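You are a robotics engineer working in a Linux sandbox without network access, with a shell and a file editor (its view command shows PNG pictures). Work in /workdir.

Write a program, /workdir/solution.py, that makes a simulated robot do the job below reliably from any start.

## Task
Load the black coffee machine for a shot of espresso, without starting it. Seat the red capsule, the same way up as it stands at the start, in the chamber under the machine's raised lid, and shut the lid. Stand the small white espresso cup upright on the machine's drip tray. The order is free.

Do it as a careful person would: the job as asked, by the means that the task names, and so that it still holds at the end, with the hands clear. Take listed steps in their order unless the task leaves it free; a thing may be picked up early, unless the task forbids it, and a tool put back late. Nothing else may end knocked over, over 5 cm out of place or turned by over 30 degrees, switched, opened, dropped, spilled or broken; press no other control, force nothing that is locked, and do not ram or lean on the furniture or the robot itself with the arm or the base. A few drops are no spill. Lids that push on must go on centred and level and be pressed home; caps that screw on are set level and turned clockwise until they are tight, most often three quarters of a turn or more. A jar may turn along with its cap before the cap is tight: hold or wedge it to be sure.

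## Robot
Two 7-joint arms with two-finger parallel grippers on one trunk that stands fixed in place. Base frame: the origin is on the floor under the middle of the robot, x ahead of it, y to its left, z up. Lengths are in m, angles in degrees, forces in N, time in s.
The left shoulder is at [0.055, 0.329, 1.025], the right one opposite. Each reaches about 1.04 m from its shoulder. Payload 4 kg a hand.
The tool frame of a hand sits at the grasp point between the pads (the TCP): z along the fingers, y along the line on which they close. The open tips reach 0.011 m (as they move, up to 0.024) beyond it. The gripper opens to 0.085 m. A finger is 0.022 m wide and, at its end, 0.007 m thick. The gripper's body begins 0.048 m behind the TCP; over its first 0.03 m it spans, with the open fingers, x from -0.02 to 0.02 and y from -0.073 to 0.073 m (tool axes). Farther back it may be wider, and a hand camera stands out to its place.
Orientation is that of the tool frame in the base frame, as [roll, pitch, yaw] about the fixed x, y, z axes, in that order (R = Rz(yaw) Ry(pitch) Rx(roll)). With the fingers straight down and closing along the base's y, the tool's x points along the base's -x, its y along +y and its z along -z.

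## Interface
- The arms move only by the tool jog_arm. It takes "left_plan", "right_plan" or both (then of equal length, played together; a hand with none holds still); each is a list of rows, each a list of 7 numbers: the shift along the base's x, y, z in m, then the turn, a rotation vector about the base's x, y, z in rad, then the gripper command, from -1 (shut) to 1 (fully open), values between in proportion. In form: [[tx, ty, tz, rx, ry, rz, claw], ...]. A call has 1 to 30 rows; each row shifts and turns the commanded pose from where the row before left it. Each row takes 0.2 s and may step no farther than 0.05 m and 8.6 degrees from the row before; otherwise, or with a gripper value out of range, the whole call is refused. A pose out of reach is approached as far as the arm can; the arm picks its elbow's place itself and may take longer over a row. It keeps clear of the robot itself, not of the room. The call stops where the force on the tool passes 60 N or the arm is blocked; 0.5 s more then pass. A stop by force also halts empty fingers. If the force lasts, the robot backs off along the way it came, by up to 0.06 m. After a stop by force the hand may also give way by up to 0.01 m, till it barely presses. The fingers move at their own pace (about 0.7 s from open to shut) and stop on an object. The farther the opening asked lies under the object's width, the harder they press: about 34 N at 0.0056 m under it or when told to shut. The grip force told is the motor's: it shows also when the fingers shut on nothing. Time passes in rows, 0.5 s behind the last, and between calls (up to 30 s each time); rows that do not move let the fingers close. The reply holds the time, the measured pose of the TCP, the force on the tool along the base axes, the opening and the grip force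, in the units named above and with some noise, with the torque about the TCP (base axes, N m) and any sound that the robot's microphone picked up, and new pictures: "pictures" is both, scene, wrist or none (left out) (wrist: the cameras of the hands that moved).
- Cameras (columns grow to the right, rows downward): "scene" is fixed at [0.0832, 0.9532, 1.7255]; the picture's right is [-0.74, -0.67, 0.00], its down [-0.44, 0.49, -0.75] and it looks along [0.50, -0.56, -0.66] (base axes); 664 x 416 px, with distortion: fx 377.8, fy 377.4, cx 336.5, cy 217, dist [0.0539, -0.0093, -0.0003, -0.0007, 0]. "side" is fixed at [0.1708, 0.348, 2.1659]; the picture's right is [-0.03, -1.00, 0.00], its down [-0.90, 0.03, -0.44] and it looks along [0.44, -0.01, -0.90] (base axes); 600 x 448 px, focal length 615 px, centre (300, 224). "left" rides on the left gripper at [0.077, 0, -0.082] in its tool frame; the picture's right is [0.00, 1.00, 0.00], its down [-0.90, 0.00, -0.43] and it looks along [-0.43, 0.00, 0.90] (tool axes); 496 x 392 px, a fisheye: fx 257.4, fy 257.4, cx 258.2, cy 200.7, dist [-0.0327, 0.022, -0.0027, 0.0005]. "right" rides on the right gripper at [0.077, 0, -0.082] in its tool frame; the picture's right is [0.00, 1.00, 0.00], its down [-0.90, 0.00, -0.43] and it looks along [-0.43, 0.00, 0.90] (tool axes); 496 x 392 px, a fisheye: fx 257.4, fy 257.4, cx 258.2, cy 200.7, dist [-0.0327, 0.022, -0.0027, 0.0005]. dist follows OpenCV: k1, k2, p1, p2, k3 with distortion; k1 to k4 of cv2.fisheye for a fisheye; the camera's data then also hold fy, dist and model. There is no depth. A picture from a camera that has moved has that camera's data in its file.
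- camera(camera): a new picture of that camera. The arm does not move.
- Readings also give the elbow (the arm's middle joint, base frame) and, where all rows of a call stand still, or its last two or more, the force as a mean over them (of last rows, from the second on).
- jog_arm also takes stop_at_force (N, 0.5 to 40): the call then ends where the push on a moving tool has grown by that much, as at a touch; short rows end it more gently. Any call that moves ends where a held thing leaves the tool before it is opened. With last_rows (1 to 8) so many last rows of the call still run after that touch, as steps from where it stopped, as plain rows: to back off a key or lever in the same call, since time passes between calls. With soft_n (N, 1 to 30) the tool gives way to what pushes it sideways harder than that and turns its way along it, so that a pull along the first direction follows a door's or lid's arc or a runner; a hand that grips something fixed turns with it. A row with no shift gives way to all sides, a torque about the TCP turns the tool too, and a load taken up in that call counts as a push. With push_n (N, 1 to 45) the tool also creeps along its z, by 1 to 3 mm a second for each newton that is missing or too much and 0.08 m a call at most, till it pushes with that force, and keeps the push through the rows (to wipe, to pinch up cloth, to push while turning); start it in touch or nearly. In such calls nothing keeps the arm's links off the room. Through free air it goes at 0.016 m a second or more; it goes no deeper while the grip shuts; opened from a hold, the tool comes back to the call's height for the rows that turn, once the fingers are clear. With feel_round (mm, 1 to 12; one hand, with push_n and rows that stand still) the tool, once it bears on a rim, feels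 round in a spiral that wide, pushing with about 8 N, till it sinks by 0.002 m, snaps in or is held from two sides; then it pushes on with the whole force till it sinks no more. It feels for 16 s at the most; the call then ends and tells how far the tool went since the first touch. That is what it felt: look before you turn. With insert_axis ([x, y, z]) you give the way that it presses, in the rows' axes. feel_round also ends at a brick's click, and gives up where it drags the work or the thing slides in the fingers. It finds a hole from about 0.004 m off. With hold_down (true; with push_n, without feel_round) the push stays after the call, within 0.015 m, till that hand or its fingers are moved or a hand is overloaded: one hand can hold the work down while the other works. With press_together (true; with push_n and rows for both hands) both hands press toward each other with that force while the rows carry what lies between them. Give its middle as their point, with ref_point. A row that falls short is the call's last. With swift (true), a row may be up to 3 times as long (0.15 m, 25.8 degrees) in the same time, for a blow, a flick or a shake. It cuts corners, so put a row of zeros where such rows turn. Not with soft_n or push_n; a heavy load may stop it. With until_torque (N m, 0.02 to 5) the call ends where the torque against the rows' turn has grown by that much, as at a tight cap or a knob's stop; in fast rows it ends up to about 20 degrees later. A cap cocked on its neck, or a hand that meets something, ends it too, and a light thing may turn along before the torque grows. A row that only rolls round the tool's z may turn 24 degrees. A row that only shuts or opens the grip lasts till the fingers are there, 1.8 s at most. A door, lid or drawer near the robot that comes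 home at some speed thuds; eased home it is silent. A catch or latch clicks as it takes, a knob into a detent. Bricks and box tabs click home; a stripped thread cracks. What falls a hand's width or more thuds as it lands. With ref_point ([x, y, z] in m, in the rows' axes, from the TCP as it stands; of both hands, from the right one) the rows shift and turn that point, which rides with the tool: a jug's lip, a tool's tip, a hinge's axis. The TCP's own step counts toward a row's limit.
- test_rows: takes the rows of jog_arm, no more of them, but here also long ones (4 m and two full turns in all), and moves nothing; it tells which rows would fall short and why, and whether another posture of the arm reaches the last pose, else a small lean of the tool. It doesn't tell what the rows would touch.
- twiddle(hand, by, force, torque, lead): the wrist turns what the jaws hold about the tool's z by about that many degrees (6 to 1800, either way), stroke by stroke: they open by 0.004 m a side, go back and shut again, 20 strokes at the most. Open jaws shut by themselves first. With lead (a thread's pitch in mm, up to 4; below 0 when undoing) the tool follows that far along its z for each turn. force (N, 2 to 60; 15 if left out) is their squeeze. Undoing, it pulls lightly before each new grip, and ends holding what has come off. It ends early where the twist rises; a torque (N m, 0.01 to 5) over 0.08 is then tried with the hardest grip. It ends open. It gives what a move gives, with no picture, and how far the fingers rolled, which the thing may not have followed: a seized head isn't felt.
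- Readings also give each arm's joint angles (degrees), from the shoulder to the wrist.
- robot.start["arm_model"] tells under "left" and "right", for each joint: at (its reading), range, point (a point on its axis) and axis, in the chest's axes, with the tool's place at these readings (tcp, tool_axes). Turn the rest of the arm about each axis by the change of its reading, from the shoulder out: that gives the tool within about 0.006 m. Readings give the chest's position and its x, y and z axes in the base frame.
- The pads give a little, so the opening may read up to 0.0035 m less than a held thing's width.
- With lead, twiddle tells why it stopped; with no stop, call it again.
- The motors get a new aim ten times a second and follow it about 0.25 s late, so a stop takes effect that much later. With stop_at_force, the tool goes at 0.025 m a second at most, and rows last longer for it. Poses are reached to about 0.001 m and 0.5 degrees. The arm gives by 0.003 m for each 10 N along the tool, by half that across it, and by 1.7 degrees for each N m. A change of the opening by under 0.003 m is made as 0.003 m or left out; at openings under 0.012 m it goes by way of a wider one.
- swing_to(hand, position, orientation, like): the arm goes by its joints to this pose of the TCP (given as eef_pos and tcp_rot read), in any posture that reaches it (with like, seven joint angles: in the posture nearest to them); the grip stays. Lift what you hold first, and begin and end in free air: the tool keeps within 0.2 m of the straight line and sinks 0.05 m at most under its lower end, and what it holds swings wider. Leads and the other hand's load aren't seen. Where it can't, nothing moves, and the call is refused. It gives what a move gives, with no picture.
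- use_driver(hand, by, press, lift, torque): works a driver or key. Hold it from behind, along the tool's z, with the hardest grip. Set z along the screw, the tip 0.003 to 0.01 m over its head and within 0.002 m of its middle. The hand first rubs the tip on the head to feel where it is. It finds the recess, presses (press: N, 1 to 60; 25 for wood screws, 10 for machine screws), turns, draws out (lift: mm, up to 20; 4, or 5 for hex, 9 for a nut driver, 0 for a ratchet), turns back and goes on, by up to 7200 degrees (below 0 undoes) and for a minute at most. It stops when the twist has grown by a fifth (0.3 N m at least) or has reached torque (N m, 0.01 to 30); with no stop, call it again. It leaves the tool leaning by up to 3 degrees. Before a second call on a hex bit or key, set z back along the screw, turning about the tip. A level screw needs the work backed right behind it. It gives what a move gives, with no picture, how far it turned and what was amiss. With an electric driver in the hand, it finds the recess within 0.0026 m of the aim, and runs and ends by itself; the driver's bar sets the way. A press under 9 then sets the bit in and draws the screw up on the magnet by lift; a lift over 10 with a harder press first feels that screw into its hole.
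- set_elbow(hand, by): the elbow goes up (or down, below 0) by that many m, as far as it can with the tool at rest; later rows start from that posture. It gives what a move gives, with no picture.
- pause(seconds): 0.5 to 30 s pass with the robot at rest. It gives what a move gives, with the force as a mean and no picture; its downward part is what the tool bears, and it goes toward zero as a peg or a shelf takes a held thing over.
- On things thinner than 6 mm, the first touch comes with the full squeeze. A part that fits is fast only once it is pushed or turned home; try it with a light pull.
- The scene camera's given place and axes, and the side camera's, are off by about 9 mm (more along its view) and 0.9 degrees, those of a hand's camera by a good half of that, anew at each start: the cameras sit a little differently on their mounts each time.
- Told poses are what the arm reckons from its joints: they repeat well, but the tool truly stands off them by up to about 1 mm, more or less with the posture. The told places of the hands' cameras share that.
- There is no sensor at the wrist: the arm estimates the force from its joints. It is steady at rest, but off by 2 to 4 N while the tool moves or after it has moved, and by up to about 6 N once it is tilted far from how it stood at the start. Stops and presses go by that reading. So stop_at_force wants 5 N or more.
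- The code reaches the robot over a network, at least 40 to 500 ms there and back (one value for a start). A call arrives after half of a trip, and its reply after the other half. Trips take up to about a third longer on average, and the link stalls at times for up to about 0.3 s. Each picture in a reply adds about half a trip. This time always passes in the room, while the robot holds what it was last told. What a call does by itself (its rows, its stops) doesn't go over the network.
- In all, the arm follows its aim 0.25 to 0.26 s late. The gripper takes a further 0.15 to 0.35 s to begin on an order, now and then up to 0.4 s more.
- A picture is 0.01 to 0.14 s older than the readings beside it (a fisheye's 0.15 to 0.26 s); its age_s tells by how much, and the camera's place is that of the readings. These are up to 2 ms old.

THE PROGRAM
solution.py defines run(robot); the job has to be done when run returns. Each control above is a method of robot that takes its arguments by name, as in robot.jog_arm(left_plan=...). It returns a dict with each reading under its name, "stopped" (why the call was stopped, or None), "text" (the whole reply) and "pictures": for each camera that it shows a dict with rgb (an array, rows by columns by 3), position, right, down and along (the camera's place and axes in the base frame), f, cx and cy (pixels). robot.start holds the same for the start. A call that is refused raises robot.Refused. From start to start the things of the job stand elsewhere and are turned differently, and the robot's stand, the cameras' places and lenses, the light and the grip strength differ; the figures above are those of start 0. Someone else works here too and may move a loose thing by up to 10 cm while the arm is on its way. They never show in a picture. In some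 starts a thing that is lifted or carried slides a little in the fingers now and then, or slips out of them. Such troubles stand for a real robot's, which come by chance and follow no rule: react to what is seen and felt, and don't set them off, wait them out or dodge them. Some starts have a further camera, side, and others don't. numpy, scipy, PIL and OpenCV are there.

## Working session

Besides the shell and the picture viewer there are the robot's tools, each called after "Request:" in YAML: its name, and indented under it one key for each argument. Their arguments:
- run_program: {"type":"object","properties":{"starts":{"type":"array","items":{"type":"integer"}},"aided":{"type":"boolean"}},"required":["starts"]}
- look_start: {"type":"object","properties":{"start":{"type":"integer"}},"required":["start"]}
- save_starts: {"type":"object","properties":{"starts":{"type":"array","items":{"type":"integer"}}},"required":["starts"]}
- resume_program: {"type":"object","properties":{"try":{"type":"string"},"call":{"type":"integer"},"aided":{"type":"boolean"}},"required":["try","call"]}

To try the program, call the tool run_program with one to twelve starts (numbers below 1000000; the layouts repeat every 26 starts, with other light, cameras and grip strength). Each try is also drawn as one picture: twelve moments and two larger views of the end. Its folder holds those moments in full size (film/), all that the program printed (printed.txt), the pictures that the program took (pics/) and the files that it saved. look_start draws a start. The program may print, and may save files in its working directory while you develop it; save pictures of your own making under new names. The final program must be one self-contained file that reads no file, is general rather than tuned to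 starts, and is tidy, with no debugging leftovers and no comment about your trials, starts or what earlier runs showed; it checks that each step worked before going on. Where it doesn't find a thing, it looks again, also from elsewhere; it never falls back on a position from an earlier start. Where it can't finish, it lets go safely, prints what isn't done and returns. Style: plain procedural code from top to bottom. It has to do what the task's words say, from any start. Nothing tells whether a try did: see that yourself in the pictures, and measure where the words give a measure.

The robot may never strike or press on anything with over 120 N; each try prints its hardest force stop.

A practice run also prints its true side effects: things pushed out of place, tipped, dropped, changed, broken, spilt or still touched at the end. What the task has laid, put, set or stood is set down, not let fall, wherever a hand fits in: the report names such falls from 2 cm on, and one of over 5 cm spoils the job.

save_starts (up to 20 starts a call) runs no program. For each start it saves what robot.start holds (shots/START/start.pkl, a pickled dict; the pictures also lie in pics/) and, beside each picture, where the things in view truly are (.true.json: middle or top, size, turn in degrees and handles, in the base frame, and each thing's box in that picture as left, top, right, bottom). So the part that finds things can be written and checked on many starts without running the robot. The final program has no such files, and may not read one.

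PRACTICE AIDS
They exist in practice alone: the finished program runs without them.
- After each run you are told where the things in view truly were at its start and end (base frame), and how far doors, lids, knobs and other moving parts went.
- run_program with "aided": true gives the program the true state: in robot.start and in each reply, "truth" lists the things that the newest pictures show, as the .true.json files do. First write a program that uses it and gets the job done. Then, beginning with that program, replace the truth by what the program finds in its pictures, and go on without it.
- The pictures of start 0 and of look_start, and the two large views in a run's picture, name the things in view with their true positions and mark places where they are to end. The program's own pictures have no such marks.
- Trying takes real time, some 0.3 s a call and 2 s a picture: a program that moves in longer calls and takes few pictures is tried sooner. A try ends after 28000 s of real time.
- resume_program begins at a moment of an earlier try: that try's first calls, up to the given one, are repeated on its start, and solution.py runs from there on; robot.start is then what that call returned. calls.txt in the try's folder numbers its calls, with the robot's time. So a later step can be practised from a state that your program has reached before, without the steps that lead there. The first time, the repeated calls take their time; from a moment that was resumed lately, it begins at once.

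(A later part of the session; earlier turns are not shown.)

View /workdir/runs/042_start227/film.png

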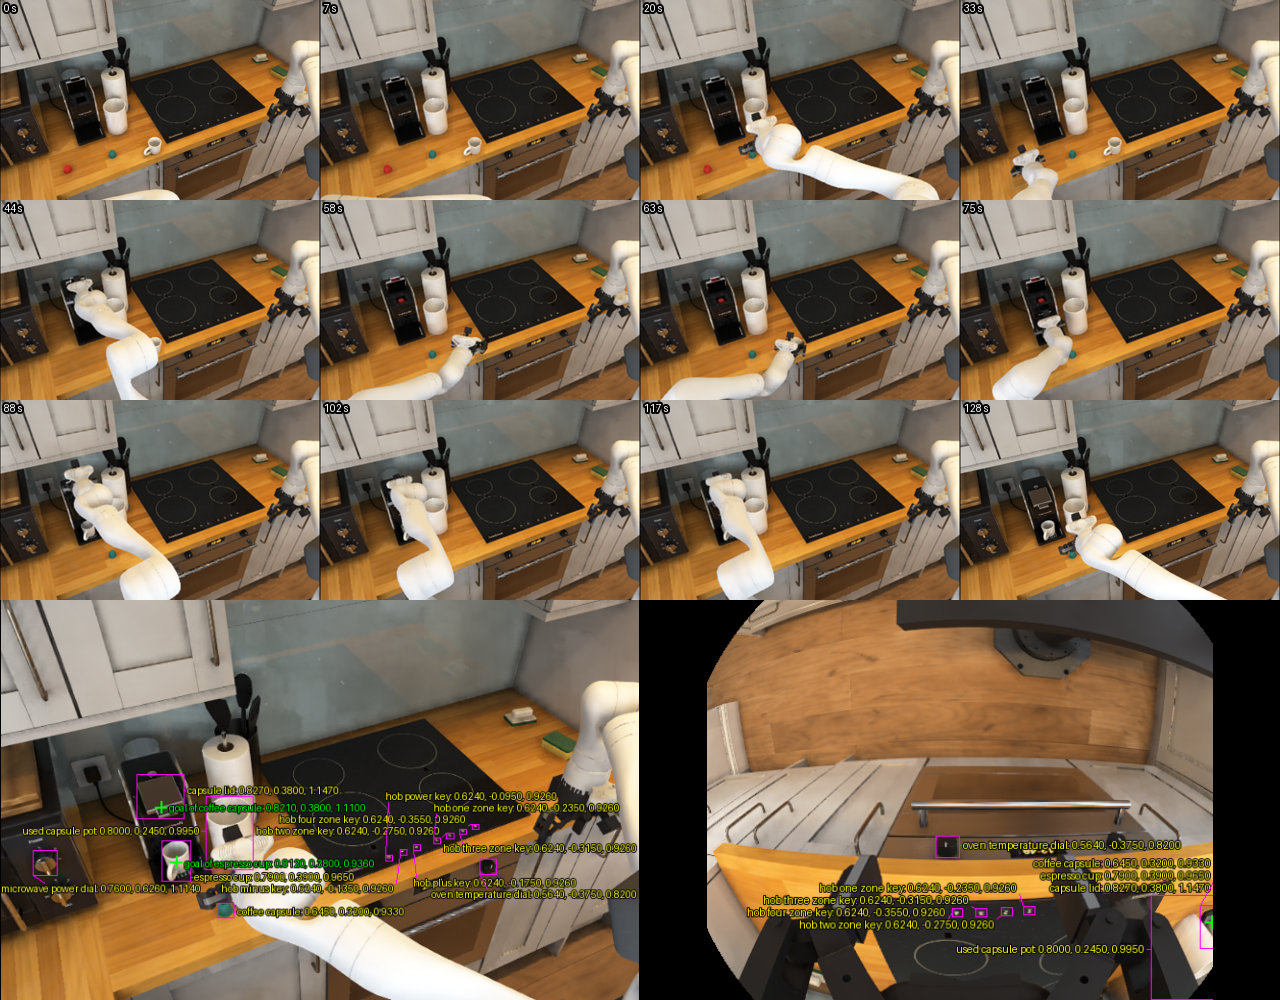

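```bash
cd /workdir && cat > dev/seated_sheet.py <<'EOF'
import sys, glob, re, os
from PIL import Image, ImageDraw
run = sys.argv[1]
tiles = []
for d in sorted(glob.glob(f'runs/{run}_start*')):
    calls = open(d + '/calls.txt').read().splitlines()
    pics = sorted(p for p in glob.glob(d + '/pics/*.png') if re.search(r'_(left|right)\.png$', p) and '/000_' not in p)
    tiles.append((d, pics))
    print(d, len(calls), [os.path.basename(p)[:3] for p in pics])
EOF
python3 dev/seated_sheet.py 042; sed -n 25,42p runs/042_start227/calls.txt | cut -c1-160
```

```text
runs/042_start227 68 ['007', '009', '011', '014', '020', '022', '028', '030', '035', '039', '043', '045', '051', '058', '087']
runs/042_start228 66 ['007', '009', '011', '014', '020', '022', '028', '030', '035', '039', '043', '045', '051', '058', '085']
runs/042_start229 67 ['007', '009', '012', '014', '020', '023', '028', '030', '035', '039', '043', '046', '051', '059', '087']
runs/042_start230 66 ['006', '009', '011', '014', '020', '022', '028', '030', '035', '041', '044', '047', '052', '059', '085']
runs/042_start231 69 ['007', '009', '011', '014', '020', '022', '028', '030', '035', '039', '042', '045', '050', '058', '089']
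runs/042_start232 68 ['006', '009', '012', '014', '020', '023', '028', '030', '035', '039', '043', '045', '051', '058', '089']
runs/042_start233 66 ['007', '009', '012', '014', '020', '023', '028', '030', '035', '041', '044', '047', '052', '059', '085']
runs/042_start247 67 ['007', '009', '011', '014', '020', '023', '028', '030', '035', '039', '043', '045', '051', '058', '086']
runs/042_start260 66 ['007', '009', '011', '014', '020', '022', '028', '030', '035', '041', '044', '047', '052', '059', '085']
runs/042_start261 64 ['006', '009', '011', '014', '020', '022', '028', '030', '035', '039', '043', '045', '051', '058', '083']
runs/042_start262 66 ['007', '009', '011', '014', '020', '022', '028', '030', '035', '039', '043', '045', '051', '059', '086']
runs/042_start263 64 ['007', '009', '011', '014', '020', '022', '027', '030', '035', '038', '042', '045', '050', '057', '082']
25 44.0 s jog_arm
26 45.5 s jog_arm
27 48.7 s jog_arm
28 48.8 s camera
29 50.6 s jog_arm
30 53.4 s jog_arm
31 53.5 s camera
32 54.1 s test_rows
33 57.8 s jog_arm
34 57.9 s camera
35 61.0 s jog_arm
36 61.1 s camera
37 63.4 s jog_arm
38 65.2 s jog_arm
39 69.2 s jog_arm
40 69.3 s camera
41 74.5 s jog_arm
42 77.5 s jog_arm
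```

Request:
run_program:
  starts: [264,265,266,267,268,269,270,271,272,274,275,276]

```text
start 264: the program ran to its end; ended at 224 s after 100 calls; force stops 0; side effects: none; picture: runs/043_start264/film.png
truly, at the start (base frame, m): coffee capsule middle [0.568, 0.402, 0.933], turned -13.0 degrees; capsule chamber top [0.821, 0.33, 1.11], turned 0.0 degrees; capsule lid middle [0.857, 0.33, 1.195], turned to 62.0 degrees (shut 0.0, open 80.0); espresso cup middle [0.603, 0.156, 0.949], turned -28.0 degrees; coffee machine drip tray top [0.812, 0.33, 0.936], turned 0.0 degrees; hob two zone key middle [0.624, -0.325, 0.926], slid to -0.0 (shut 0.0, open 0.002); hob three zone key middle [0.624, -0.365, 0.926], slid to -0.0 (shut 0.0, open 0.002); hob one zone key middle [0.624, -0.285, 0.926], slid to -0.0 (shut 0.0, open 0.002); hob four zone key middle [0.624, -0.405, 0.926], slid to -0.0 (shut 0.0, open 0.002); hob plus key middle [0.624, -0.225, 0.926], slid to -0.0 (shut 0.0, open 0.002); coffee capsule middle [0.645, 0.27, 0.933], turned 0.0 degrees; hob minus key middle [0.624, -0.185, 0.926], slid to -0.0 (shut 0.0, open 0.002); oven temperature dial middle [0.564, -0.425, 0.82], turned to 0.0 degrees (shut 0.0, open 260.0); hob power key middle [0.624, -0.145, 0.926], slid to -0.0 (shut 0.0, open 0.002); oven mode dial middle [0.564, -0.085, 0.82], turned to 0.0 degrees (shut 0.0, open 270.0)
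truly, at the end (base frame, m): coffee capsule middle [0.82, 0.331, 1.123], turned -1.0 degrees; capsule chamber top [0.821, 0.33, 1.11], turned 0.0 degrees; capsule lid middle [0.827, 0.33, 1.147], turned to -0.0 degrees (shut 0.0, open 80.0); espresso cup middle [0.819, 0.317, 0.965], turned -47.0 degrees; coffee machine drip tray top [0.812, 0.33, 0.936], turned 0.0 degrees; hob two zone key middle [0.624, -0.325, 0.926], slid to -0.0 (shut 0.0, open 0.002); hob three zone key middle [0.624, -0.365, 0.926], slid to -0.0 (shut 0.0, open 0.002); hob one zone key middle [0.624, -0.285, 0.926], slid to -0.0 (shut 0.0, open 0.002); hob four zone key middle [0.624, -0.405, 0.926], slid to -0.0 (shut 0.0, open 0.002); coffee capsule middle [0.645, 0.27, 0.933], turned 0.0 degrees; hob plus key middle [0.624, -0.225, 0.926], slid to -0.0 (shut 0.0, open 0.002); hob minus key middle [0.624, -0.185, 0.926], slid to -0.0 (shut 0.0, open 0.002); oven temperature dial middle [0.564, -0.425, 0.82], turned to 0.0 degrees (shut 0.0, open 260.0); hob power key middle [0.624, -0.145, 0.926], slid to -0.0 (shut 0.0, open 0.002); used capsule pot middle [0.8, 0.195, 0.995], turned 0.0 degrees; microwave power dial middle [0.76, 0.576, 1.114], turned to 180.0 degrees (shut 0.0, open 180.0)
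truly, parts that move: capsule lid turns from 0 (shut) to 80 (open) degrees: 62 at the start, -0 to 62 on the way, -0 at the end; hob two zone key slides from 0 (shut) to 2 (open) mm: -0 at the start, -0 to -0 on the way, -0 at the end; hob three zone key slides from 0 (shut) to 2 (open) mm: -0 at the start, -0 to -0 on the way, -0 at the end; hob one zone key slides from 0 (shut) to 2 (open) mm: -0 at the start, -0 to -0 on the way, -0 at the end; hob four zone key slides from 0 (shut) to 2 (open) mm: -0 at the start, -0 to -0 on the way, -0 at the end; hob plus key slides from 0 (shut) to 2 (open) mm: -0 at the start, -0 to -0 on the way, -0 at the end; hob minus key slides from 0 (shut) to 2 (open) mm: -0 at the start, -0 to -0 on the way, -0 at the end; oven temperature dial turns from 0 (shut) to 260 (open) degrees: 0 at the start, 0 to 0 on the way, 0 at the end
The cup is not in the hand; looking for it again.
The cup is not in the hand; looking for it again.
Done: cup on the tray, capsule seated, lid shut.

start 265: the program ran to its end; ended at 154 s after 69 calls; force stops 0; side effects: none; picture: runs/043_start265/film.png
truly, at the start (base frame, m): coffee capsule middle [0.704, -0.105, 0.933], turned -105.0 degrees; capsule chamber top [0.849, -0.312, 1.11], turned -45.0 degrees; capsule lid middle [0.874, -0.337, 1.195], turned to 62.0 degrees (shut 0.0, open 80.0); espresso cup middle [0.549, -0.331, 0.949], turned 21.0 degrees; coffee machine drip tray top [0.843, -0.305, 0.936], turned -45.0 degrees; hob power key middle [0.374, -0.508, 0.926], slid to -0.0 (shut 0.0, open 0.002); hob minus key middle [0.346, -0.537, 0.926], slid to -0.0 (shut 0.0, open 0.002); hob plus key middle [0.317, -0.565, 0.926], slid to -0.0 (shut 0.0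, open 0.002); oven mode dial middle [0.374, -0.423, 0.82], turned to 0.0 degrees (shut 0.0, open 270.0); hob one zone key middle [0.275, -0.607, 0.926], slid to -0.0 (shut 0.0, open 0.002); coffee capsule middle [0.682, -0.23, 0.933], turned -45.0 degrees; hob two zone key middle [0.247, -0.636, 0.926], slid to -0.0 (shut 0.0, open 0.002); used capsule pot middle [0.739, -0.392, 0.995], turned -45.0 degrees; hob three zone key middle [0.218, -0.664, 0.926], slid to -0.0 (shut 0.0, open 0.002); hob four zone key middle [0.19, -0.692, 0.926], slid to -0.0 (shut 0.0, open 0.002)
truly, at the end (base frame, m): coffee capsule middle [0.849, -0.313, 1.123], turned -124.0 degrees; capsule chamber top [0.849, -0.312, 1.11], turned -45.0 degrees; capsule lid middle [0.853, -0.316, 1.147], turned to -0.0 degrees (shut 0.0, open 80.0); espresso cup middle [0.858, -0.301, 0.965], turned 2.0 degrees; coffee machine drip tray top [0.843, -0.305, 0.936], turned -45.0 degrees; coffee capsule middle [0.682, -0.23, 0.933], turned -45.0 degrees; used capsule pot middle [0.739, -0.392, 0.995], turned -45.0 degrees; microwave power dial middle [0.981, -0.095, 1.114], turned to 180.0 degrees (shut 0.0, open 180.0)
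truly, parts that move: capsule lid turns from 0 (shut) to 80 (open) degrees: 62 at the start, -0 to 62 on the way, -0 at the end; hob power key slides from 0 (shut) to 2 (open) mm: -0 at the start, -0 to -0 on the way, -0 at the end; hob minus key slides from 0 (shut) to 2 (open) mm: -0 at the start, -0 to -0 on the way, -0 at the end; hob plus key slides from 0 (shut) to 2 (open) mm: -0 at the start, -0 to -0 on the way, -0 at the end; oven mode dial turns from 0 (shut) to 270 (open) degrees: 0 at the start, 0 to 0 on the way, 0 at the end; hob one zone key slides from 0 (shut) to 2 (open) mm: -0 at the start, -0 to -0 on the way, -0 at the end; hob two zone key slides from 0 (shut) to 2 (open) mm: -0 at the start, -0 to -0 on the way, -0 at the end; hob three zone key slides from 0 (shut) to 2 (open) mm: -0 at the start, -0 to -0 on the way, -0 at the end
Done: cup on the tray, capsule seated, lid shut.

start 266: the program ran to its end; ended at 142 s after 67 calls; force stops 0; side effects: none; picture: runs/043_start266/film.png
truly, at the start (base frame, m): coffee capsule middle [0.703, 0.474, 0.933], turned -95.0 degrees; capsule chamber top [0.821, 0.38, 1.11], turned 0.0 degrees; capsule lid middle [0.857, 0.38, 1.195], turned to 62.0 degrees (shut 0.0, open 80.0); espresso cup middle [0.612, 0.144, 0.949], turned -159.0 degrees; coffee machine drip tray top [0.812, 0.38, 0.936], turned 0.0 degrees; hob four zone key middle [0.624, -0.355, 0.926], slid to -0.0 (shut 0.0, open 0.002); hob three zone key middle [0.624, -0.315, 0.926], slid to -0.0 (shut 0.0, open 0.002); hob two zone key middle [0.624, -0.275, 0.926], slid to -0.0 (shut 0.0, open 0.002); coffee capsule middle [0.645, 0.32, 0.933], turned 0.0 degrees; hob one zone key middle [0.624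, -0.235, 0.926], slid to -0.0 (shut 0.0, open 0.002); hob plus key middle [0.624, -0.175, 0.926], slid to -0.0 (shut 0.0, open 0.002); oven temperature dial middle [0.564, -0.375, 0.82], turned to 0.0 degrees (shut 0.0, open 260.0); hob minus key middle [0.624, -0.135, 0.926], slid to -0.0 (shut 0.0, open 0.002); hob power key middle [0.624, -0.095, 0.926], slid to -0.0 (shut 0.0, open 0.002)
truly, at the end (base frame, m): coffee capsule middle [0.818, 0.38, 1.123], turned -105.0 degrees; capsule chamber top [0.821, 0.38, 1.11], turned 0.0 degrees; capsule lid middle [0.827, 0.38, 1.147], turned to -0.0 degrees (shut 0.0, open 80.0); espresso cup middle [0.791, 0.37, 0.965], turned -150.0 degrees; coffee machine drip tray top [0.812, 0.38, 0.936], turned 0.0 degrees; hob four zone key middle [0.624, -0.355, 0.926], slid to -0.0 (shut 0.0, open 0.002); hob three zone key middle [0.624, -0.315, 0.926], slid to -0.0 (shut 0.0, open 0.002); hob two zone key middle [0.624, -0.275, 0.926], slid to -0.0 (shut 0.0, open 0.002); coffee capsule middle [0.645, 0.32, 0.933], turned 0.0 degrees; hob one zone key middle [0.624, -0.235, 0.926], slid to -0.0 (shut 0.0, open 0.002); hob plus key middle [0.624, -0.175, 0.926], slid to -0.0 (shut 0.0, open 0.002); oven temperature dial middle [0.564, -0.375, 0.82], turned to 0.0 degrees (shut 0.0, open 260.0); hob minus key middle [0.624, -0.135, 0.926], slid to -0.0 (shut 0.0, open 0.002); hob power key middle [0.624, -0.095, 0.926], slid to -0.0 (shut 0.0, open 0.002); used capsule pot middle [0.8, 0.245, 0.995], turned 0.0 degrees; microwave power dial middle [0.76, 0.626, 1.114], turned to 180.0 degrees (shut 0.0, open 180.0)
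truly, parts that move: capsule lid turns from 0 (shut) to 80 (open) degrees: 62 at the start, -0 to 62 on the way, -0 at the end; hob four zone key slides from 0 (shut) to 2 (open) mm: -0 at the start, -0 to -0 on the way, -0 at the end; hob three zone key slides from 0 (shut) to 2 (open) mm: -0 at the start, -0 to -0 on the way, -0 at the end; hob two zone key slides from 0 (shut) to 2 (open) mm: -0 at the start, -0 to -0 on the way, -0 at the end; hob one zone key slides from 0 (shut) to 2 (open) mm: -0 at the start, -0 to -0 on the way, -0 at the end; hob plus key slides from 0 (shut) to 2 (open) mm: -0 at the start, -0 to -0 on the way, -0 at the end; oven temperature dial turns from 0 (shut) to 260 (open) degrees: 0 at the start, 0 to 0 on the way, 0 at the end; hob minus key slides from 0 (shut) to 2 (open) mm: -0 at the start, -0 to -0 on the way, -0 at the end
Done: cup on the tray, capsule seated, lid shut.

start 267: the program ran to its end; ended at 181 s after 76 calls; force stops 0; side effects: none; picture: runs/043_start267/film.png
truly, at the start (base frame, m): coffee capsule middle [0.587, 0.555, 0.933], turned -133.0 degrees; capsule chamber top [0.821, 0.43, 1.11], turned 0.0 degrees; capsule lid middle [0.857, 0.43, 1.195], turned to 62.0 degrees (shut 0.0, open 80.0); espresso cup middle [0.646, 0.287, 0.949], turned 1.0 degrees; coffee machine drip tray top [0.812, 0.43, 0.936], turned 0.0 degrees; hob four zone key middle [0.624, -0.305, 0.926], slid to -0.0 (shut 0.0, open 0.002); hob three zone key middle [0.624, -0.265, 0.926], slid to -0.0 (shut 0.0, open 0.002); hob two zone key middle [0.624, -0.225, 0.926], slid to -0.0 (shut 0.0, open 0.002); hob one zone key middle [0.624, -0.185, 0.926], slid to -0.0 (shut 0.0, open 0.002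); oven temperature dial middle [0.564, -0.325, 0.82], turned to 0.0 degrees (shut 0.0, open 260.0); hob plus key middle [0.624, -0.125, 0.926], slid to -0.0 (shut 0.0, open 0.002); hob minus key middle [0.624, -0.085, 0.926], slid to -0.0 (shut 0.0, open 0.002); tap spout middle [0.279, 1.067, 1.192], turned to 0.0 degrees (shut 0.0, open 60.0); hob power key middle [0.624, -0.045, 0.926], slid to -0.0 (shut 0.0, open 0.002)
truly, at the end (base frame, m): coffee capsule middle [0.82, 0.429, 1.123], turned -141.0 degrees; capsule chamber top [0.821, 0.43, 1.11], turned 0.0 degrees; capsule lid middle [0.827, 0.43, 1.147], turned to -0.0 degrees (shut 0.0, open 80.0); espresso cup middle [0.82, 0.443, 0.965], turned 48.0 degrees; coffee machine drip tray top [0.812, 0.43, 0.936], turned 0.0 degrees; coffee capsule middle [0.601, 0.351, 0.933], turned 0.0 degrees; hob four zone key middle [0.624, -0.305, 0.926], slid to -0.0 (shut 0.0, open 0.002); hob three zone key middle [0.624, -0.265, 0.926], slid to -0.0 (shut 0.0, open 0.002); hob two zone key middle [0.624, -0.225, 0.926], slid to -0.0 (shut 0.0, open 0.002); hob one zone key middle [0.624, -0.185, 0.926], slid to -0.0 (shut 0.0, open 0.002); oven temperature dial middle [0.564, -0.325, 0.82], turned to 0.0 degrees (shut 0.0, open 260.0); hob plus key middle [0.624, -0.125, 0.926], slid to -0.0 (shut 0.0, open 0.002); hob minus key middle [0.624, -0.085, 0.926], slid to -0.0 (shut 0.0, open 0.002); used capsule pot middle [0.8, 0.295, 0.995], turned 0.0 degrees; hob power key middle [0.624, -0.045, 0.926], slid to -0.0 (shut 0.0, open 0.002); microwave power dial middle [0.76, 0.676, 1.114], turned to 180.0 degrees (shut 0.0, open 180.0)
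truly, parts that move: capsule lid turns from 0 (shut) to 80 (open) degrees: 62 at the start, -0 to 62 on the way, -0 at the end; hob four zone key slides from 0 (shut) to 2 (open) mm: -0 at the start, -0 to -0 on the way, -0 at the end; hob three zone key slides from 0 (shut) to 2 (open) mm: -0 at the start, -0 to -0 on the way, -0 at the end; hob two zone key slides from 0 (shut) to 2 (open) mm: -0 at the start, -0 to -0 on the way, -0 at the end; hob one zone key slides from 0 (shut) to 2 (open) mm: -0 at the start, -0 to -0 on the way, -0 at the end; oven temperature dial turns from 0 (shut) to 260 (open) degrees: 0 at the start, 0 to 0 on the way, 0 at the end; hob plus key slides from 0 (shut) to 2 (open) mm: -0 at the start, -0 to -0 on the way, -0 at the end; hob minus key slides from 0 (shut) to 2 (open) mm: -0 at the start, -0 to -0 on the way, -0 at the end
The cup is not in the hand; looking for it again.
Done: cup on the tray, capsule seated, lid shut.

start 268: the program ran to its end; ended at 159 s after 69 calls; force stops 0; side effects: none; picture: runs/043_start268/film.png
truly, at the start (base frame, m): coffee capsule middle [0.77, -0.172, 0.933], turned -51.0 degrees; capsule chamber top [0.849, -0.312, 1.11], turned -45.0 degrees; capsule lid middle [0.874, -0.337, 1.195], turned to 62.0 degrees (shut 0.0, open 80.0); espresso cup middle [0.544, -0.36, 0.949], turned 112.0 degrees; coffee machine drip tray top [0.843, -0.305, 0.936], turned -45.0 degrees; hob power key middle [0.374, -0.508, 0.926], slid to -0.0 (shut 0.0, open 0.002); hob minus key middle [0.346, -0.537, 0.926], slid to -0.0 (shut 0.0, open 0.002); hob plus key middle [0.317, -0.565, 0.926], slid to -0.0 (shut 0.0, open 0.002); oven mode dial middle [0.374, -0.423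, 0.82], turned to 0.0 degrees (shut 0.0, open 270.0); hob one zone key middle [0.275, -0.607, 0.926], slid to -0.0 (shut 0.0, open 0.002); coffee capsule middle [0.682, -0.23, 0.933], turned -45.0 degrees; hob two zone key middle [0.247, -0.636, 0.926], slid to -0.0 (shut 0.0, open 0.002); used capsule pot middle [0.739, -0.392, 0.995], turned -45.0 degrees; hob three zone key middle [0.218, -0.664, 0.926], slid to -0.0 (shut 0.0, open 0.002); hob four zone key middle [0.19, -0.692, 0.926], slid to -0.0 (shut 0.0, open 0.002)
truly, at the end (base frame, m): coffee capsule middle [0.848, -0.312, 1.123], turned -62.0 degrees; capsule chamber top [0.849, -0.312, 1.11], turned -45.0 degrees; capsule lid middle [0.853, -0.316, 1.147], turned to -0.0 degrees (shut 0.0, open 80.0); espresso cup middle [0.834, -0.284, 0.965], turned 106.0 degrees; coffee machine drip tray top [0.843, -0.305, 0.936], turned -45.0 degrees; coffee capsule middle [0.682, -0.23, 0.933], turned -45.0 degrees; used capsule pot middle [0.739, -0.392, 0.995], turned -45.0 degrees; microwave power dial middle [0.981, -0.095, 1.114], turned to 180.0 degrees (shut 0.0, open 180.0)
truly, parts that move: capsule lid turns from 0 (shut) to 80 (open) degrees: 62 at the start, -0 to 62 on the way, -0 at the end; hob power key slides from 0 (shut) to 2 (open) mm: -0 at the start, -0 to -0 on the way, -0 at the end; hob minus key slides from 0 (shut) to 2 (open) mm: -0 at the start, -0 to -0 on the way, -0 at the end; hob plus key slides from 0 (shut) to 2 (open) mm: -0 at the start, -0 to -0 on the way, -0 at the end; oven mode dial turns from 0 (shut) to 270 (open) degrees: 0 at the start, 0 to 0 on the way, 0 at the end; hob one zone key slides from 0 (shut) to 2 (open) mm: -0 at the start, -0 to -0 on the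 way, -0 at the end; hob two zone key slides from 0 (shut) to 2 (open) mm: -0 at the start, -0 to -0 on the way, -0 at the end; hob three zone key slides from 0 (shut) to 2 (open) mm: -0 at the start, -0 to -0 on the way, -0 at the end
Done: cup on the tray, capsule seated, lid shut.

start 269: the program ran to its end; ended at 158 s after 72 calls; force stops 0; side effects: none; picture: runs/043_start269/film.png
truly, at the start (base frame, m): coffee capsule middle [0.625, 0.424, 0.933], turned -72.0 degrees; capsule chamber top [0.821, 0.38, 1.11], turned 0.0 degrees; capsule lid middle [0.857, 0.38, 1.195], turned to 62.0 degrees (shut 0.0, open 80.0); espresso cup middle [0.732, 0.125, 0.949], turned -18.0 degrees; coffee machine drip tray top [0.812, 0.38, 0.936], turned 0.0 degrees; hob four zone key middle [0.624, -0.355, 0.926], slid to -0.0 (shut 0.0, open 0.002); hob three zone key middle [0.624, -0.315, 0.926], slid to -0.0 (shut 0.0, open 0.002); hob two zone key middle [0.624, -0.275, 0.926], slid to -0.0 (shut 0.0, open 0.002); coffee capsule middle [0.645, 0.32, 0.933], turned 0.0 degrees; hob one zone key middle [0.624, -0.235, 0.926], slid to -0.0 (shut 0.0, open 0.002); hob plus key middle [0.624, -0.175, 0.926], slid to -0.0 (shut 0.0, open 0.002); oven temperature dial middle [0.564, -0.375, 0.82], turned to 0.0 degrees (shut 0.0, open 260.0); hob minus key middle [0.624, -0.135, 0.926], slid to -0.0 (shut 0.0, open 0.002); hob power key middle [0.624, -0.095, 0.926], slid to -0.0 (shut 0.0, open 0.002)
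truly, at the end (base frame, m): coffee capsule middle [0.822, 0.381, 1.123], turned -82.0 degrees; capsule chamber top [0.821, 0.38, 1.11], turned 0.0 degrees; capsule lid middle [0.827, 0.38, 1.147], turned to -0.0 degrees (shut 0.0, open 80.0); espresso cup middle [0.817, 0.393, 0.965], turned 44.0 degrees; coffee machine drip tray top [0.812, 0.38, 0.936], turned 0.0 degrees; hob four zone key middle [0.624, -0.355, 0.926], slid to -0.0 (shut 0.0, open 0.002); hob three zone key middle [0.624, -0.315, 0.926], slid to -0.0 (shut 0.0, open 0.002); hob two zone key middle [0.624, -0.275, 0.926], slid to -0.0 (shut 0.0, open 0.002); coffee capsule middle [0.645, 0.32, 0.933], turned 0.0 degrees; hob one zone key middle [0.624, -0.235, 0.926], slid to -0.0 (shut 0.0, open 0.002); hob plus key middle [0.624, -0.175, 0.926], slid to -0.0 (shut 0.0, open 0.002); oven temperature dial middle [0.564, -0.375, 0.82], turned to 0.0 degrees (shut 0.0, open 260.0); hob minus key middle [0.624, -0.135, 0.926], slid to -0.0 (shut 0.0, open 0.002); hob power key middle [0.624, -0.095, 0.926], slid to -0.0 (shut 0.0, open 0.002); used capsule pot middle [0.8, 0.245, 0.995], turned 0.0 degrees; microwave power dial middle [0.76, 0.626, 1.114], turned to 180.0 degrees (shut 0.0, open 180.0)
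truly, parts that move: capsule lid turns from 0 (shut) to 80 (open) degrees: 62 at the start, 0 to 62 on the way, -0 at the end; hob four zone key slides from 0 (shut) to 2 (open) mm: -0 at the start, -0 to -0 on the way, -0 at the end; hob three zone key slides from 0 (shut) to 2 (open) mm: -0 at the start, -0 to -0 on the way, -0 at the end; hob two zone key slides from 0 (shut) to 2 (open) mm: -0 at the start, -0 to -0 on the way, -0 at the end; hob one zone key slides from 0 (shut) to 2 (open) mm: -0 at the start, -0 to -0 on the way, -0 at the end; hob plus key slides from 0 (shut) to 2 (open) mm: -0 at the start, -0 to -0 on the way, -0 at the end; oven temperature dial turns from 0 (shut) to 260 (open) degrees: 0 at the start, 0 to 0 on the way, 0 at the end; hob minus key slides from 0 (shut) to 2 (open) mm: -0 at the start, -0 to -0 on the way, -0 at the end
Done: cup on the tray, capsule seated, lid shut.

start 270: the program ran to its end; ended at 150 s after 75 calls; force stops 0; side effects: none; picture: runs/043_start270/film.png
truly, at the start (base frame, m): coffee capsule middle [0.595, 0.429, 0.933], turned 99.0 degrees; capsule chamber top [0.821, 0.28, 1.11], turned 0.0 degrees; capsule lid middle [0.857, 0.28, 1.195], turned to 62.0 degrees (shut 0.0, open 80.0); espresso cup middle [0.68, 0.325, 0.949], turned 168.0 degrees; coffee machine drip tray top [0.812, 0.28, 0.936], turned 0.0 degrees; tap spout middle [0.279, 0.917, 1.192], turned to 0.0 degrees (shut 0.0, open 60.0); hob one zone key middle [0.624, -0.335, 0.926], slid to -0.0 (shut 0.0, open 0.002); hob two zone key middle [0.624, -0.375, 0.926], slid to -0.0 (shut 0.0, open 0.002); hob plus key middle [0.624, -0.275, 0.926], slid to -0.0 (shut 0.0, open 0.002); hob three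 zone key middle [0.624, -0.415, 0.926], slid to -0.0 (shut 0.0, open 0.002); hob minus key middle [0.624, -0.235, 0.926], slid to -0.0 (shut 0.0, open 0.002); hob four zone key middle [0.624, -0.455, 0.926], slid to -0.0 (shut 0.0, open 0.002); hob power key middle [0.624, -0.195, 0.926], slid to -0.0 (shut 0.0, open 0.002); hot tap middle [0.216, 0.995, 0.993], turned to 0.0 degrees (shut 0.0, open 85.0); oven temperature dial middle [0.564, -0.475, 0.82], turned to 0.0 degrees (shut 0.0, open 260.0); cold tap middle [0.343, 0.995, 0.993], turned to 0.0 degrees (shut 0.0, open 85.0)
truly, at the end (base frame, m): coffee capsule middle [0.82, 0.28, 1.123], turned 85.0 degrees; capsule chamber top [0.821, 0.28, 1.11], turned 0.0 degrees; capsule lid middle [0.827, 0.28, 1.147], turned to -0.0 degrees (shut 0.0, open 80.0); espresso cup middle [0.786, 0.284, 0.965], turned 171.0 degrees; coffee machine drip tray top [0.812, 0.28, 0.936], turned 0.0 degrees; coffee capsule middle [0.645, 0.22, 0.933], turned 0.0 degrees; hob one zone key middle [0.624, -0.335, 0.926], slid to -0.0 (shut 0.0, open 0.002); hob two zone key middle [0.624, -0.375, 0.926], slid to -0.0 (shut 0.0, open 0.002); hob plus key middle [0.624, -0.275, 0.926], slid to -0.0 (shut 0.0, open 0.002); hob three zone key middle [0.624, -0.415, 0.926], slid to -0.0 (shut 0.0, open 0.002); hob minus key middle [0.624, -0.235, 0.926], slid to -0.0 (shut 0.0, open 0.002); hob four zone key middle [0.624, -0.455, 0.926], slid to -0.0 (shut 0.0, open 0.002); hob power key middle [0.624, -0.195, 0.926], slid to -0.0 (shut 0.0, open 0.002); used capsule pot middle [0.8, 0.145, 0.995], turned 0.0 degrees; microwave power dial middle [0.76, 0.526, 1.114], turned to 180.0 degrees (shut 0.0, open 180.0)
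truly, parts that move: capsule lid turns from 0 (shut) to 80 (open) degrees: 62 at the start, -0 to 62 on the way, -0 at the end; tap spout turns from 0 (shut) to 60 (open) degrees: 0 at the start, 0 to 0 on the way, 0 at the end; hob one zone key slides from 0 (shut) to 2 (open) mm: -0 at the start, -0 to -0 on the way, -0 at the end; hob two zone key slides from 0 (shut) to 2 (open) mm: -0 at the start, -0 to -0 on the way, -0 at the end; hob plus key slides from 0 (shut) to 2 (open) mm: -0 at the start, -0 to -0 on the way, -0 at the end; hob three zone key slides from 0 (shut) to 2 (open) mm: -0 at the start, -0 to -0 on the way, -0 at the end; hob minus key slides from 0 (shut) to 2 (open) mm: -0 at the start, -0 to -0 on the way, -0 at the end; hob four zone key slides from 0 (shut) to 2 (open) mm: -0 at the start, -0 to -0 on the way, -0 at the end
Done: cup on the tray, capsule seated, lid shut.

start 271: the program ran to its end; ended at 233 s after 112 calls; force stops 0; side effects: none; picture: runs/043_start271/film.png
truly, at the start (base frame, m): coffee capsule middle [0.784, -0.185, 0.933], turned 167.0 degrees; capsule chamber top [0.814, -0.347, 1.11], turned -45.0 degrees; capsule lid middle [0.839, -0.372, 1.195], turned to 62.0 degrees (shut 0.0, open 80.0); espresso cup middle [0.575, -0.385, 0.949], turned -61.0 degrees; coffee machine drip tray top [0.808, -0.341, 0.936], turned -45.0 degrees; hob power key middle [0.339, -0.544, 0.926], slid to -0.0 (shut 0.0, open 0.002); hob minus key middle [0.31, -0.572, 0.926], slid to -0.0 (shut 0.0, open 0.002); oven mode dial middle [0.338, -0.459, 0.82], turned to 0.0 degrees (shut 0.0, open 270.0); coffee capsule middle [0.647, -0.265, 0.933], turned -45.0 degrees; hob plus key middle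 [0.282, -0.6, 0.926], slid to -0.0 (shut 0.0, open 0.002); used capsule pot middle [0.704, -0.428, 0.995], turned -45.0 degrees; hob one zone key middle [0.24, -0.643, 0.926], slid to -0.0 (shut 0.0, open 0.002); hob two zone key middle [0.211, -0.671, 0.926], slid to -0.0 (shut 0.0, open 0.002)
truly, at the end (base frame, m): coffee capsule middle [0.813, -0.349, 1.123], turned 156.0 degrees; capsule chamber top [0.814, -0.347, 1.11], turned -45.0 degrees; capsule lid middle [0.818, -0.351, 1.147], turned to -0.0 degrees (shut 0.0, open 80.0); espresso cup middle [0.804, -0.354, 0.965], turned -99.0 degrees; coffee machine drip tray top [0.808, -0.341, 0.936], turned -45.0 degrees; coffee capsule middle [0.647, -0.265, 0.933], turned -45.0 degrees; used capsule pot middle [0.704, -0.428, 0.995], turned -45.0 degrees; microwave power dial middle [0.945, -0.13, 1.114], turned to 180.0 degrees (shut 0.0, open 180.0)
truly, parts that move: capsule lid turns from 0 (shut) to 80 (open) degrees: 62 at the start, -0 to 62 on the way, -0 at the end; hob power key slides from 0 (shut) to 2 (open) mm: -0 at the start, -0 to -0 on the way, -0 at the end; hob minus key slides from 0 (shut) to 2 (open) mm: -0 at the start, -0 to -0 on the way, -0 at the end; oven mode dial turns from 0 (shut) to 270 (open) degrees: 0 at the start, 0 to 0 on the way, 0 at the end; hob plus key slides from 0 (shut) to 2 (open) mm: -0 at the start, -0 to -0 on the way, -0 at the end; hob one zone key slides from 0 (shut) to 2 (open) mm: -0 at the start, -0 to -0 on the way, -0 at the end; hob two zone key slides from 0 (shut) to 2 (open) mm: -0 at the start, -0 to -0 on the way, -0 at the end; microwave power dial turns from 0 (shut) to 180 (open) degrees: 180 at the start, 180 to 180 on the way, 180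 at the end
The capsule is not in the hand; looking for it again.
The cup is not in the hand; looking for it again.
Done: cup on the tray, capsule seated, lid shut.

start 272: the program ran to its end; ended at 177 s after 83 calls; force stops 0; side effects: none; picture: runs/043_start272/film.png
truly, at the start (base frame, m): coffee capsule middle [0.654, 0.446, 0.933], turned 111.0 degrees; capsule chamber top [0.821, 0.28, 1.11], turned 0.0 degrees; capsule lid middle [0.857, 0.28, 1.195], turned to 62.0 degrees (shut 0.0, open 80.0); espresso cup middle [0.683, 0.123, 0.949], turned 118.0 degrees; coffee machine drip tray top [0.812, 0.28, 0.936], turned 0.0 degrees; hob one zone key middle [0.624, -0.335, 0.926], slid to -0.0 (shut 0.0, open 0.002); hob two zone key middle [0.624, -0.375, 0.926], slid to -0.0 (shut 0.0, open 0.002); hob plus key middle [0.624, -0.275, 0.926], slid to -0.0 (shut 0.0, open 0.002); hob three zone key middle [0.624, -0.415, 0.926], slid to -0.0 (shut 0.0, open 0.002); hob minus key middle [0.624, -0.235, 0.926], slid to -0.0 (shut 0.0, open 0.002); hob four zone key middle [0.624, -0.455, 0.926], slid to -0.0 (shut 0.0, open 0.002); hob power key middle [0.624, -0.195, 0.926], slid to -0.0 (shut 0.0, open 0.002); coffee capsule middle [0.645, 0.22, 0.933], turned 0.0 degrees; oven temperature dial middle [0.564, -0.475, 0.82], turned to 0.0 degrees (shut 0.0, open 260.0); oven mode dial middle [0.564, -0.135, 0.82], turned to 0.0 degrees (shut 0.0, open 270.0); microwave power dial middle [0.76, 0.526, 1.114], turned to 180.0 degrees (shut 0.0, open 180.0)
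truly, at the end (base frame, m): coffee capsule middle [0.819, 0.28, 1.123], turned 98.0 degrees; capsule chamber top [0.821, 0.28, 1.11], turned 0.0 degrees; capsule lid middle [0.827, 0.28, 1.147], turned to -0.0 degrees (shut 0.0, open 80.0); espresso cup middle [0.791, 0.29, 0.965], turned 148.0 degrees; coffee machine drip tray top [0.812, 0.28, 0.936], turned 0.0 degrees; hob one zone key middle [0.624, -0.335, 0.926], slid to -0.0 (shut 0.0, open 0.002); hob two zone key middle [0.624, -0.375, 0.926], slid to -0.0 (shut 0.0, open 0.002); hob plus key middle [0.624, -0.275, 0.926], slid to -0.0 (shut 0.0, open 0.002); hob three zone key middle [0.624, -0.415, 0.926], slid to -0.0 (shut 0.0, open 0.002); coffee capsule middle [0.645, 0.22, 0.933], turned 0.0 degrees; hob minus key middle [0.624, -0.235, 0.926], slid to -0.0 (shut 0.0, open 0.002); hob four zone key middle [0.624, -0.455, 0.926], slid to -0.0 (shut 0.0, open 0.002); hob power key middle [0.624, -0.195, 0.926], slid to -0.0 (shut 0.0, open 0.002); oven temperature dial middle [0.564, -0.475, 0.82], turned to 0.0 degrees (shut 0.0, open 260.0); used capsule pot middle [0.8, 0.145, 0.995], turned 0.0 degrees; oven mode dial middle [0.564, -0.135, 0.82], turned to 0.0 degrees (shut 0.0, open 270.0)
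truly, parts that move: capsule lid turns from 0 (shut) to 80 (open) degrees: 62 at the start, -0 to 62 on the way, -0 at the end; hob one zone key slides from 0 (shut) to 2 (open) mm: -0 at the start, -0 to -0 on the way, -0 at the end; hob two zone key slides from 0 (shut) to 2 (open) mm: -0 at the start, -0 to -0 on the way, -0 at the end; hob plus key slides from 0 (shut) to 2 (open) mm: -0 at the start, -0 to -0 on the way, -0 at the end; hob three zone key slides from 0 (shut) to 2 (open) mm: -0 at the start, -0 to -0 on the way, -0 at the end; hob minus key slides from 0 (shut) to 2 (open) mm: -0 at the start, -0 to -0 on the way, -0 at the end; hob four zone key slides from 0 (shut) to 2 (open) mm: -0 at the start, -0 to -0 on the way, -0 at the end; hob power key slides from 0 (shut) to 2 (open) mm: -0 at the start, -0 to -0 on the way, -0 at the end
Done: cup on the tray, capsule seated, lid shut.

start 274: the program ran to its end; ended at 120 s after 66 calls; force stops 0; side effects: none; picture: runs/043_start274/film.png
truly, at the start (base frame, m): coffee capsule middle [0.703, -0.109, 0.933], turned -145.0 degrees; capsule chamber top [0.849, -0.312, 1.11], turned -45.0 degrees; capsule lid middle [0.874, -0.337, 1.195], turned to 62.0 degrees (shut 0.0, open 80.0); espresso cup middle [0.574, -0.314, 0.949], turned -28.0 degrees; coffee machine drip tray top [0.843, -0.305, 0.936], turned -45.0 degrees; used capsule pot middle [0.739, -0.392, 0.995], turned -45.0 degrees; coffee capsule middle [0.682, -0.23, 0.933], turned -45.0 degrees; hob power key middle [0.374, -0.508, 0.926], slid to -0.0 (shut 0.0, open 0.002); hob minus key middle [0.346, -0.537, 0.926], slid to -0.0 (shut 0.0, open 0.002); oven mode dial middle [0.374, -0.423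, 0.82], turned to 0.0 degrees (shut 0.0, open 270.0); hob plus key middle [0.317, -0.565, 0.926], slid to -0.0 (shut 0.0, open 0.002); kitchen roll middle [0.799, -0.516, 1.04], turned -45.0 degrees; kitchen roll holder middle [0.799, -0.516, 1.057], turned -45.0 degrees; hob one zone key middle [0.275, -0.607, 0.926], slid to -0.0 (shut 0.0, open 0.002); coffee key middle [0.919, -0.382, 1.137], slid to -0.0 (shut 0.0, open 0.002); capsule coffee machine middle [0.928, -0.391, 1.03], turned -135.0 degrees
truly, at the end (base frame, m): coffee capsule middle [0.848, -0.312, 1.123], turned -163.0 degrees; capsule chamber top [0.849, -0.312, 1.11], turned -45.0 degrees; capsule lid middle [0.853, -0.316, 1.147], turned to -0.0 degrees (shut 0.0, open 80.0); espresso cup middle [0.857, -0.301, 0.965], turned 3.0 degrees; coffee machine drip tray top [0.843, -0.305, 0.936], turned -45.0 degrees; coffee capsule middle [0.682, -0.23, 0.933], turned -45.0 degrees; used capsule pot middle [0.739, -0.392, 0.995], turned -45.0 degrees; microwave power dial middle [0.981, -0.095, 1.114], turned to 180.0 degrees (shut 0.0, open 180.0)
truly, parts that move: capsule lid turns from 0 (shut) to 80 (open) degrees: 62 at the start, -0 to 62 on the way, -0 at the end; hob power key slides from 0 (shut) to 2 (open) mm: -0 at the start, -0 to -0 on the way, -0 at the end; hob minus key slides from 0 (shut) to 2 (open) mm: -0 at the start, -0 to -0 on the way, -0 at the end; oven mode dial turns from 0 (shut) to 270 (open) degrees: 0 at the start, 0 to 0 on the way, 0 at the end; hob plus key slides from 0 (shut) to 2 (open) mm: -0 at the start, -0 to -0 on the way, -0 at the end; hob one zone key slides from 0 (shut) to 2 (open) mm: -0 at the start, -0 to -0 on the way, -0 at the end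; coffee key slides from 0 (shut) to 2 (open) mm: -0 at the start, -0 to -0 on the way, -0 at the end; microwave power dial turns from 0 (shut) to 180 (open) degrees: 180 at the start, 180 to 180 on the way, 180 at the end
Done: cup on the tray, capsule seated, lid shut.

start 275: the program ran to its end; ended at 135 s after 65 calls; force stops 0; side effects: none; picture: runs/043_start275/film.png
truly, at the start (base frame, m): coffee capsule middle [0.675, -0.204, 0.933], turned -114.0 degrees; capsule chamber top [0.779, -0.383, 1.11], turned -45.0 degrees; capsule lid middle [0.804, -0.408, 1.195], turned to 62.0 degrees (shut 0.0, open 80.0); espresso cup middle [0.528, -0.515, 0.949], turned -74.0 degrees; coffee machine drip tray top [0.772, -0.376, 0.936], turned -45.0 degrees; coffee capsule middle [0.612, -0.301, 0.933], turned -45.0 degrees; hob power key middle [0.303, -0.579, 0.926], slid to -0.0 (shut 0.0, open 0.002); used capsule pot middle [0.668, -0.463, 0.995], turned -45.0 degrees; hob minus key middle [0.275, -0.607, 0.926], slid to -0.0 (shut 0.0, open 0.002); oven mode dial middle [0.303, -0.494, 0.82], turned to 0.0 degrees (shut 0.0, open 270.0); hob plus key middle [0.247, -0.636, 0.926], slid to -0.0 (shut 0.0, open 0.002); hob one zone key middle [0.204, -0.678, 0.926], slid to -0.0 (shut 0.0, open 0.002); kitchen roll middle [0.728, -0.587, 1.04], turned -45.0 degrees
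truly, at the end (base frame, m): coffee capsule middle [0.781, -0.384, 1.123], turned -125.0 degrees; capsule chamber top [0.779, -0.383, 1.11], turned -45.0 degrees; capsule lid middle [0.783, -0.387, 1.147], turned to -0.0 degrees (shut 0.0, open 80.0); espresso cup middle [0.765, -0.379, 0.965], turned -82.0 degrees; coffee machine drip tray top [0.772, -0.376, 0.936], turned -45.0 degrees; coffee capsule middle [0.612, -0.301, 0.933], turned -45.0 degrees; used capsule pot middle [0.668, -0.463, 0.995], turned -45.0 degrees; microwave power dial middle [0.91, -0.165, 1.114], turned to 180.0 degrees (shut 0.0, open 180.0)
truly, parts that move: capsule lid turns from 0 (shut) to 80 (open) degrees: 62 at the start, -0 to 62 on the way, -0 at the end; hob power key slides from 0 (shut) to 2 (open) mm: -0 at the start, -0 to -0 on the way, -0 at the end; hob minus key slides from 0 (shut) to 2 (open) mm: -0 at the start, -0 to -0 on the way, -0 at the end; oven mode dial turns from 0 (shut) to 270 (open) degrees: 0 at the start, 0 to 0 on the way, 0 at the end; hob plus key slides from 0 (shut) to 2 (open) mm: -0 at the start, -0 to -0 on the way, -0 at the end; hob one zone key slides from 0 (shut) to 2 (open) mm: -0 at the start, -0 to -0 on the way, -0 at the end; microwave power dial turns from 0 (shut) to 180 (open) degrees: 180 at the start, 180 to 180 on the way, 180 at the end; microwave timer dial turns from 0 (shut) to 300 (open) degrees: -0 at the start, -0 to -0 on the way, -0 at the end
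Done: cup on the tray, capsule seated, lid shut.

start 276: the program ran to its end; ended at 44 s after 19 calls; force stops 0; side effects: none; picture: runs/043_start276/film.png
truly, at the start (base frame, m): coffee capsule middle [0.715, 0.467, 0.933], turned -119.0 degrees; capsule chamber top [0.821, 0.33, 1.11], turned 0.0 degrees; capsule lid middle [0.857, 0.33, 1.195], turned to 62.0 degrees (shut 0.0, open 80.0); espresso cup middle [0.626, 0.175, 0.949], turned 5.0 degrees; coffee machine drip tray top [0.812, 0.33, 0.936], turned 0.0 degrees; hob two zone key middle [0.624, -0.325, 0.926], slid to -0.0 (shut 0.0, open 0.002); hob three zone key middle [0.624, -0.365, 0.926], slid to -0.0 (shut 0.0, open 0.002); hob one zone key middle [0.624, -0.285, 0.926], slid to -0.0 (shut 0.0, open 0.002); hob four zone key middle [0.624, -0.405, 0.926], slid to -0.0 (shut 0.0, open 0.002); hob plus key middle [0.624, -0.225, 0.926], slid to -0.0 (shut 0.0, open 0.002); coffee capsule middle [0.645, 0.27, 0.933], turned 0.0 degrees; hob minus key middle [0.624, -0.185, 0.926], slid to -0.0 (shut 0.0, open 0.002); oven temperature dial middle [0.564, -0.425, 0.82], turned to 0.0 degrees (shut 0.0, open 260.0); hob power key middle [0.624, -0.145, 0.926], slid to -0.0 (shut 0.0, open 0.002); oven mode dial middle [0.564, -0.085, 0.82], turned to 0.0 degrees (shut 0.0, open 270.0)
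truly, at the end (base frame, m): coffee capsule middle [0.715, 0.467, 0.933], turned -119.0 degrees; capsule chamber top [0.821, 0.33, 1.11], turned 0.0 degrees; capsule lid middle [0.857, 0.33, 1.195], turned to 62.0 degrees (shut 0.0, open 80.0); espresso cup middle [0.626, 0.175, 0.949], turned 5.0 degrees; coffee machine drip tray top [0.812, 0.33, 0.936], turned 0.0 degrees; coffee capsule middle [0.645, 0.27, 0.933], turned 0.0 degrees; hob three zone key middle [0.624, -0.365, 0.926], slid to -0.0 (shut 0.0, open 0.002); hob two zone key middle [0.624, -0.325, 0.926], slid to -0.0 (shut 0.0, open 0.002); hob four zone key middle [0.624, -0.405, 0.926], slid to -0.0 (shut 0.0, open 0.002); hob one zone key middle [0.624, -0.285, 0.926], slid to -0.0 (shut 0.0, open 0.002); hob plus key middle [0.624, -0.225, 0.926], slid to -0.0 (shut 0.0, open 0.002); hob minus key middle [0.624, -0.185, 0.926], slid to -0.0 (shut 0.0, open 0.002)
truly, parts that move: capsule lid turns from 0 (shut) to 80 (open) degrees: 62 at the start, 62 to 62 on the way, 62 at the end; hob two zone key slides from 0 (shut) to 2 (open) mm: -0 at the start, -0 to -0 on the way, -0 at the end; hob three zone key slides from 0 (shut) to 2 (open) mm: -0 at the start, -0 to -0 on the way, -0 at the end; hob one zone key slides from 0 (shut) to 2 (open) mm: -0 at the start, -0 to -0 on the way, -0 at the end; hob four zone key slides from 0 (shut) to 2 (open) mm: -0 at the start, -0 to -0 on the way, -0 at the end; hob plus key slides from 0 (shut) to 2 (open) mm: -0 at the start, -0 to -0 on the way, -0 at the end; hob minus key slides from 0 (shut) to 2 (open) mm: -0 at the start, -0 to -0 on the way, -0 at the end; oven temperature dial turns from 0 (shut) to 260 (open) degrees: 0 at the start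, 0 to 0 on the way, 0 at the end
Not done: the coffee machine was not found, and nothing was moved.
```

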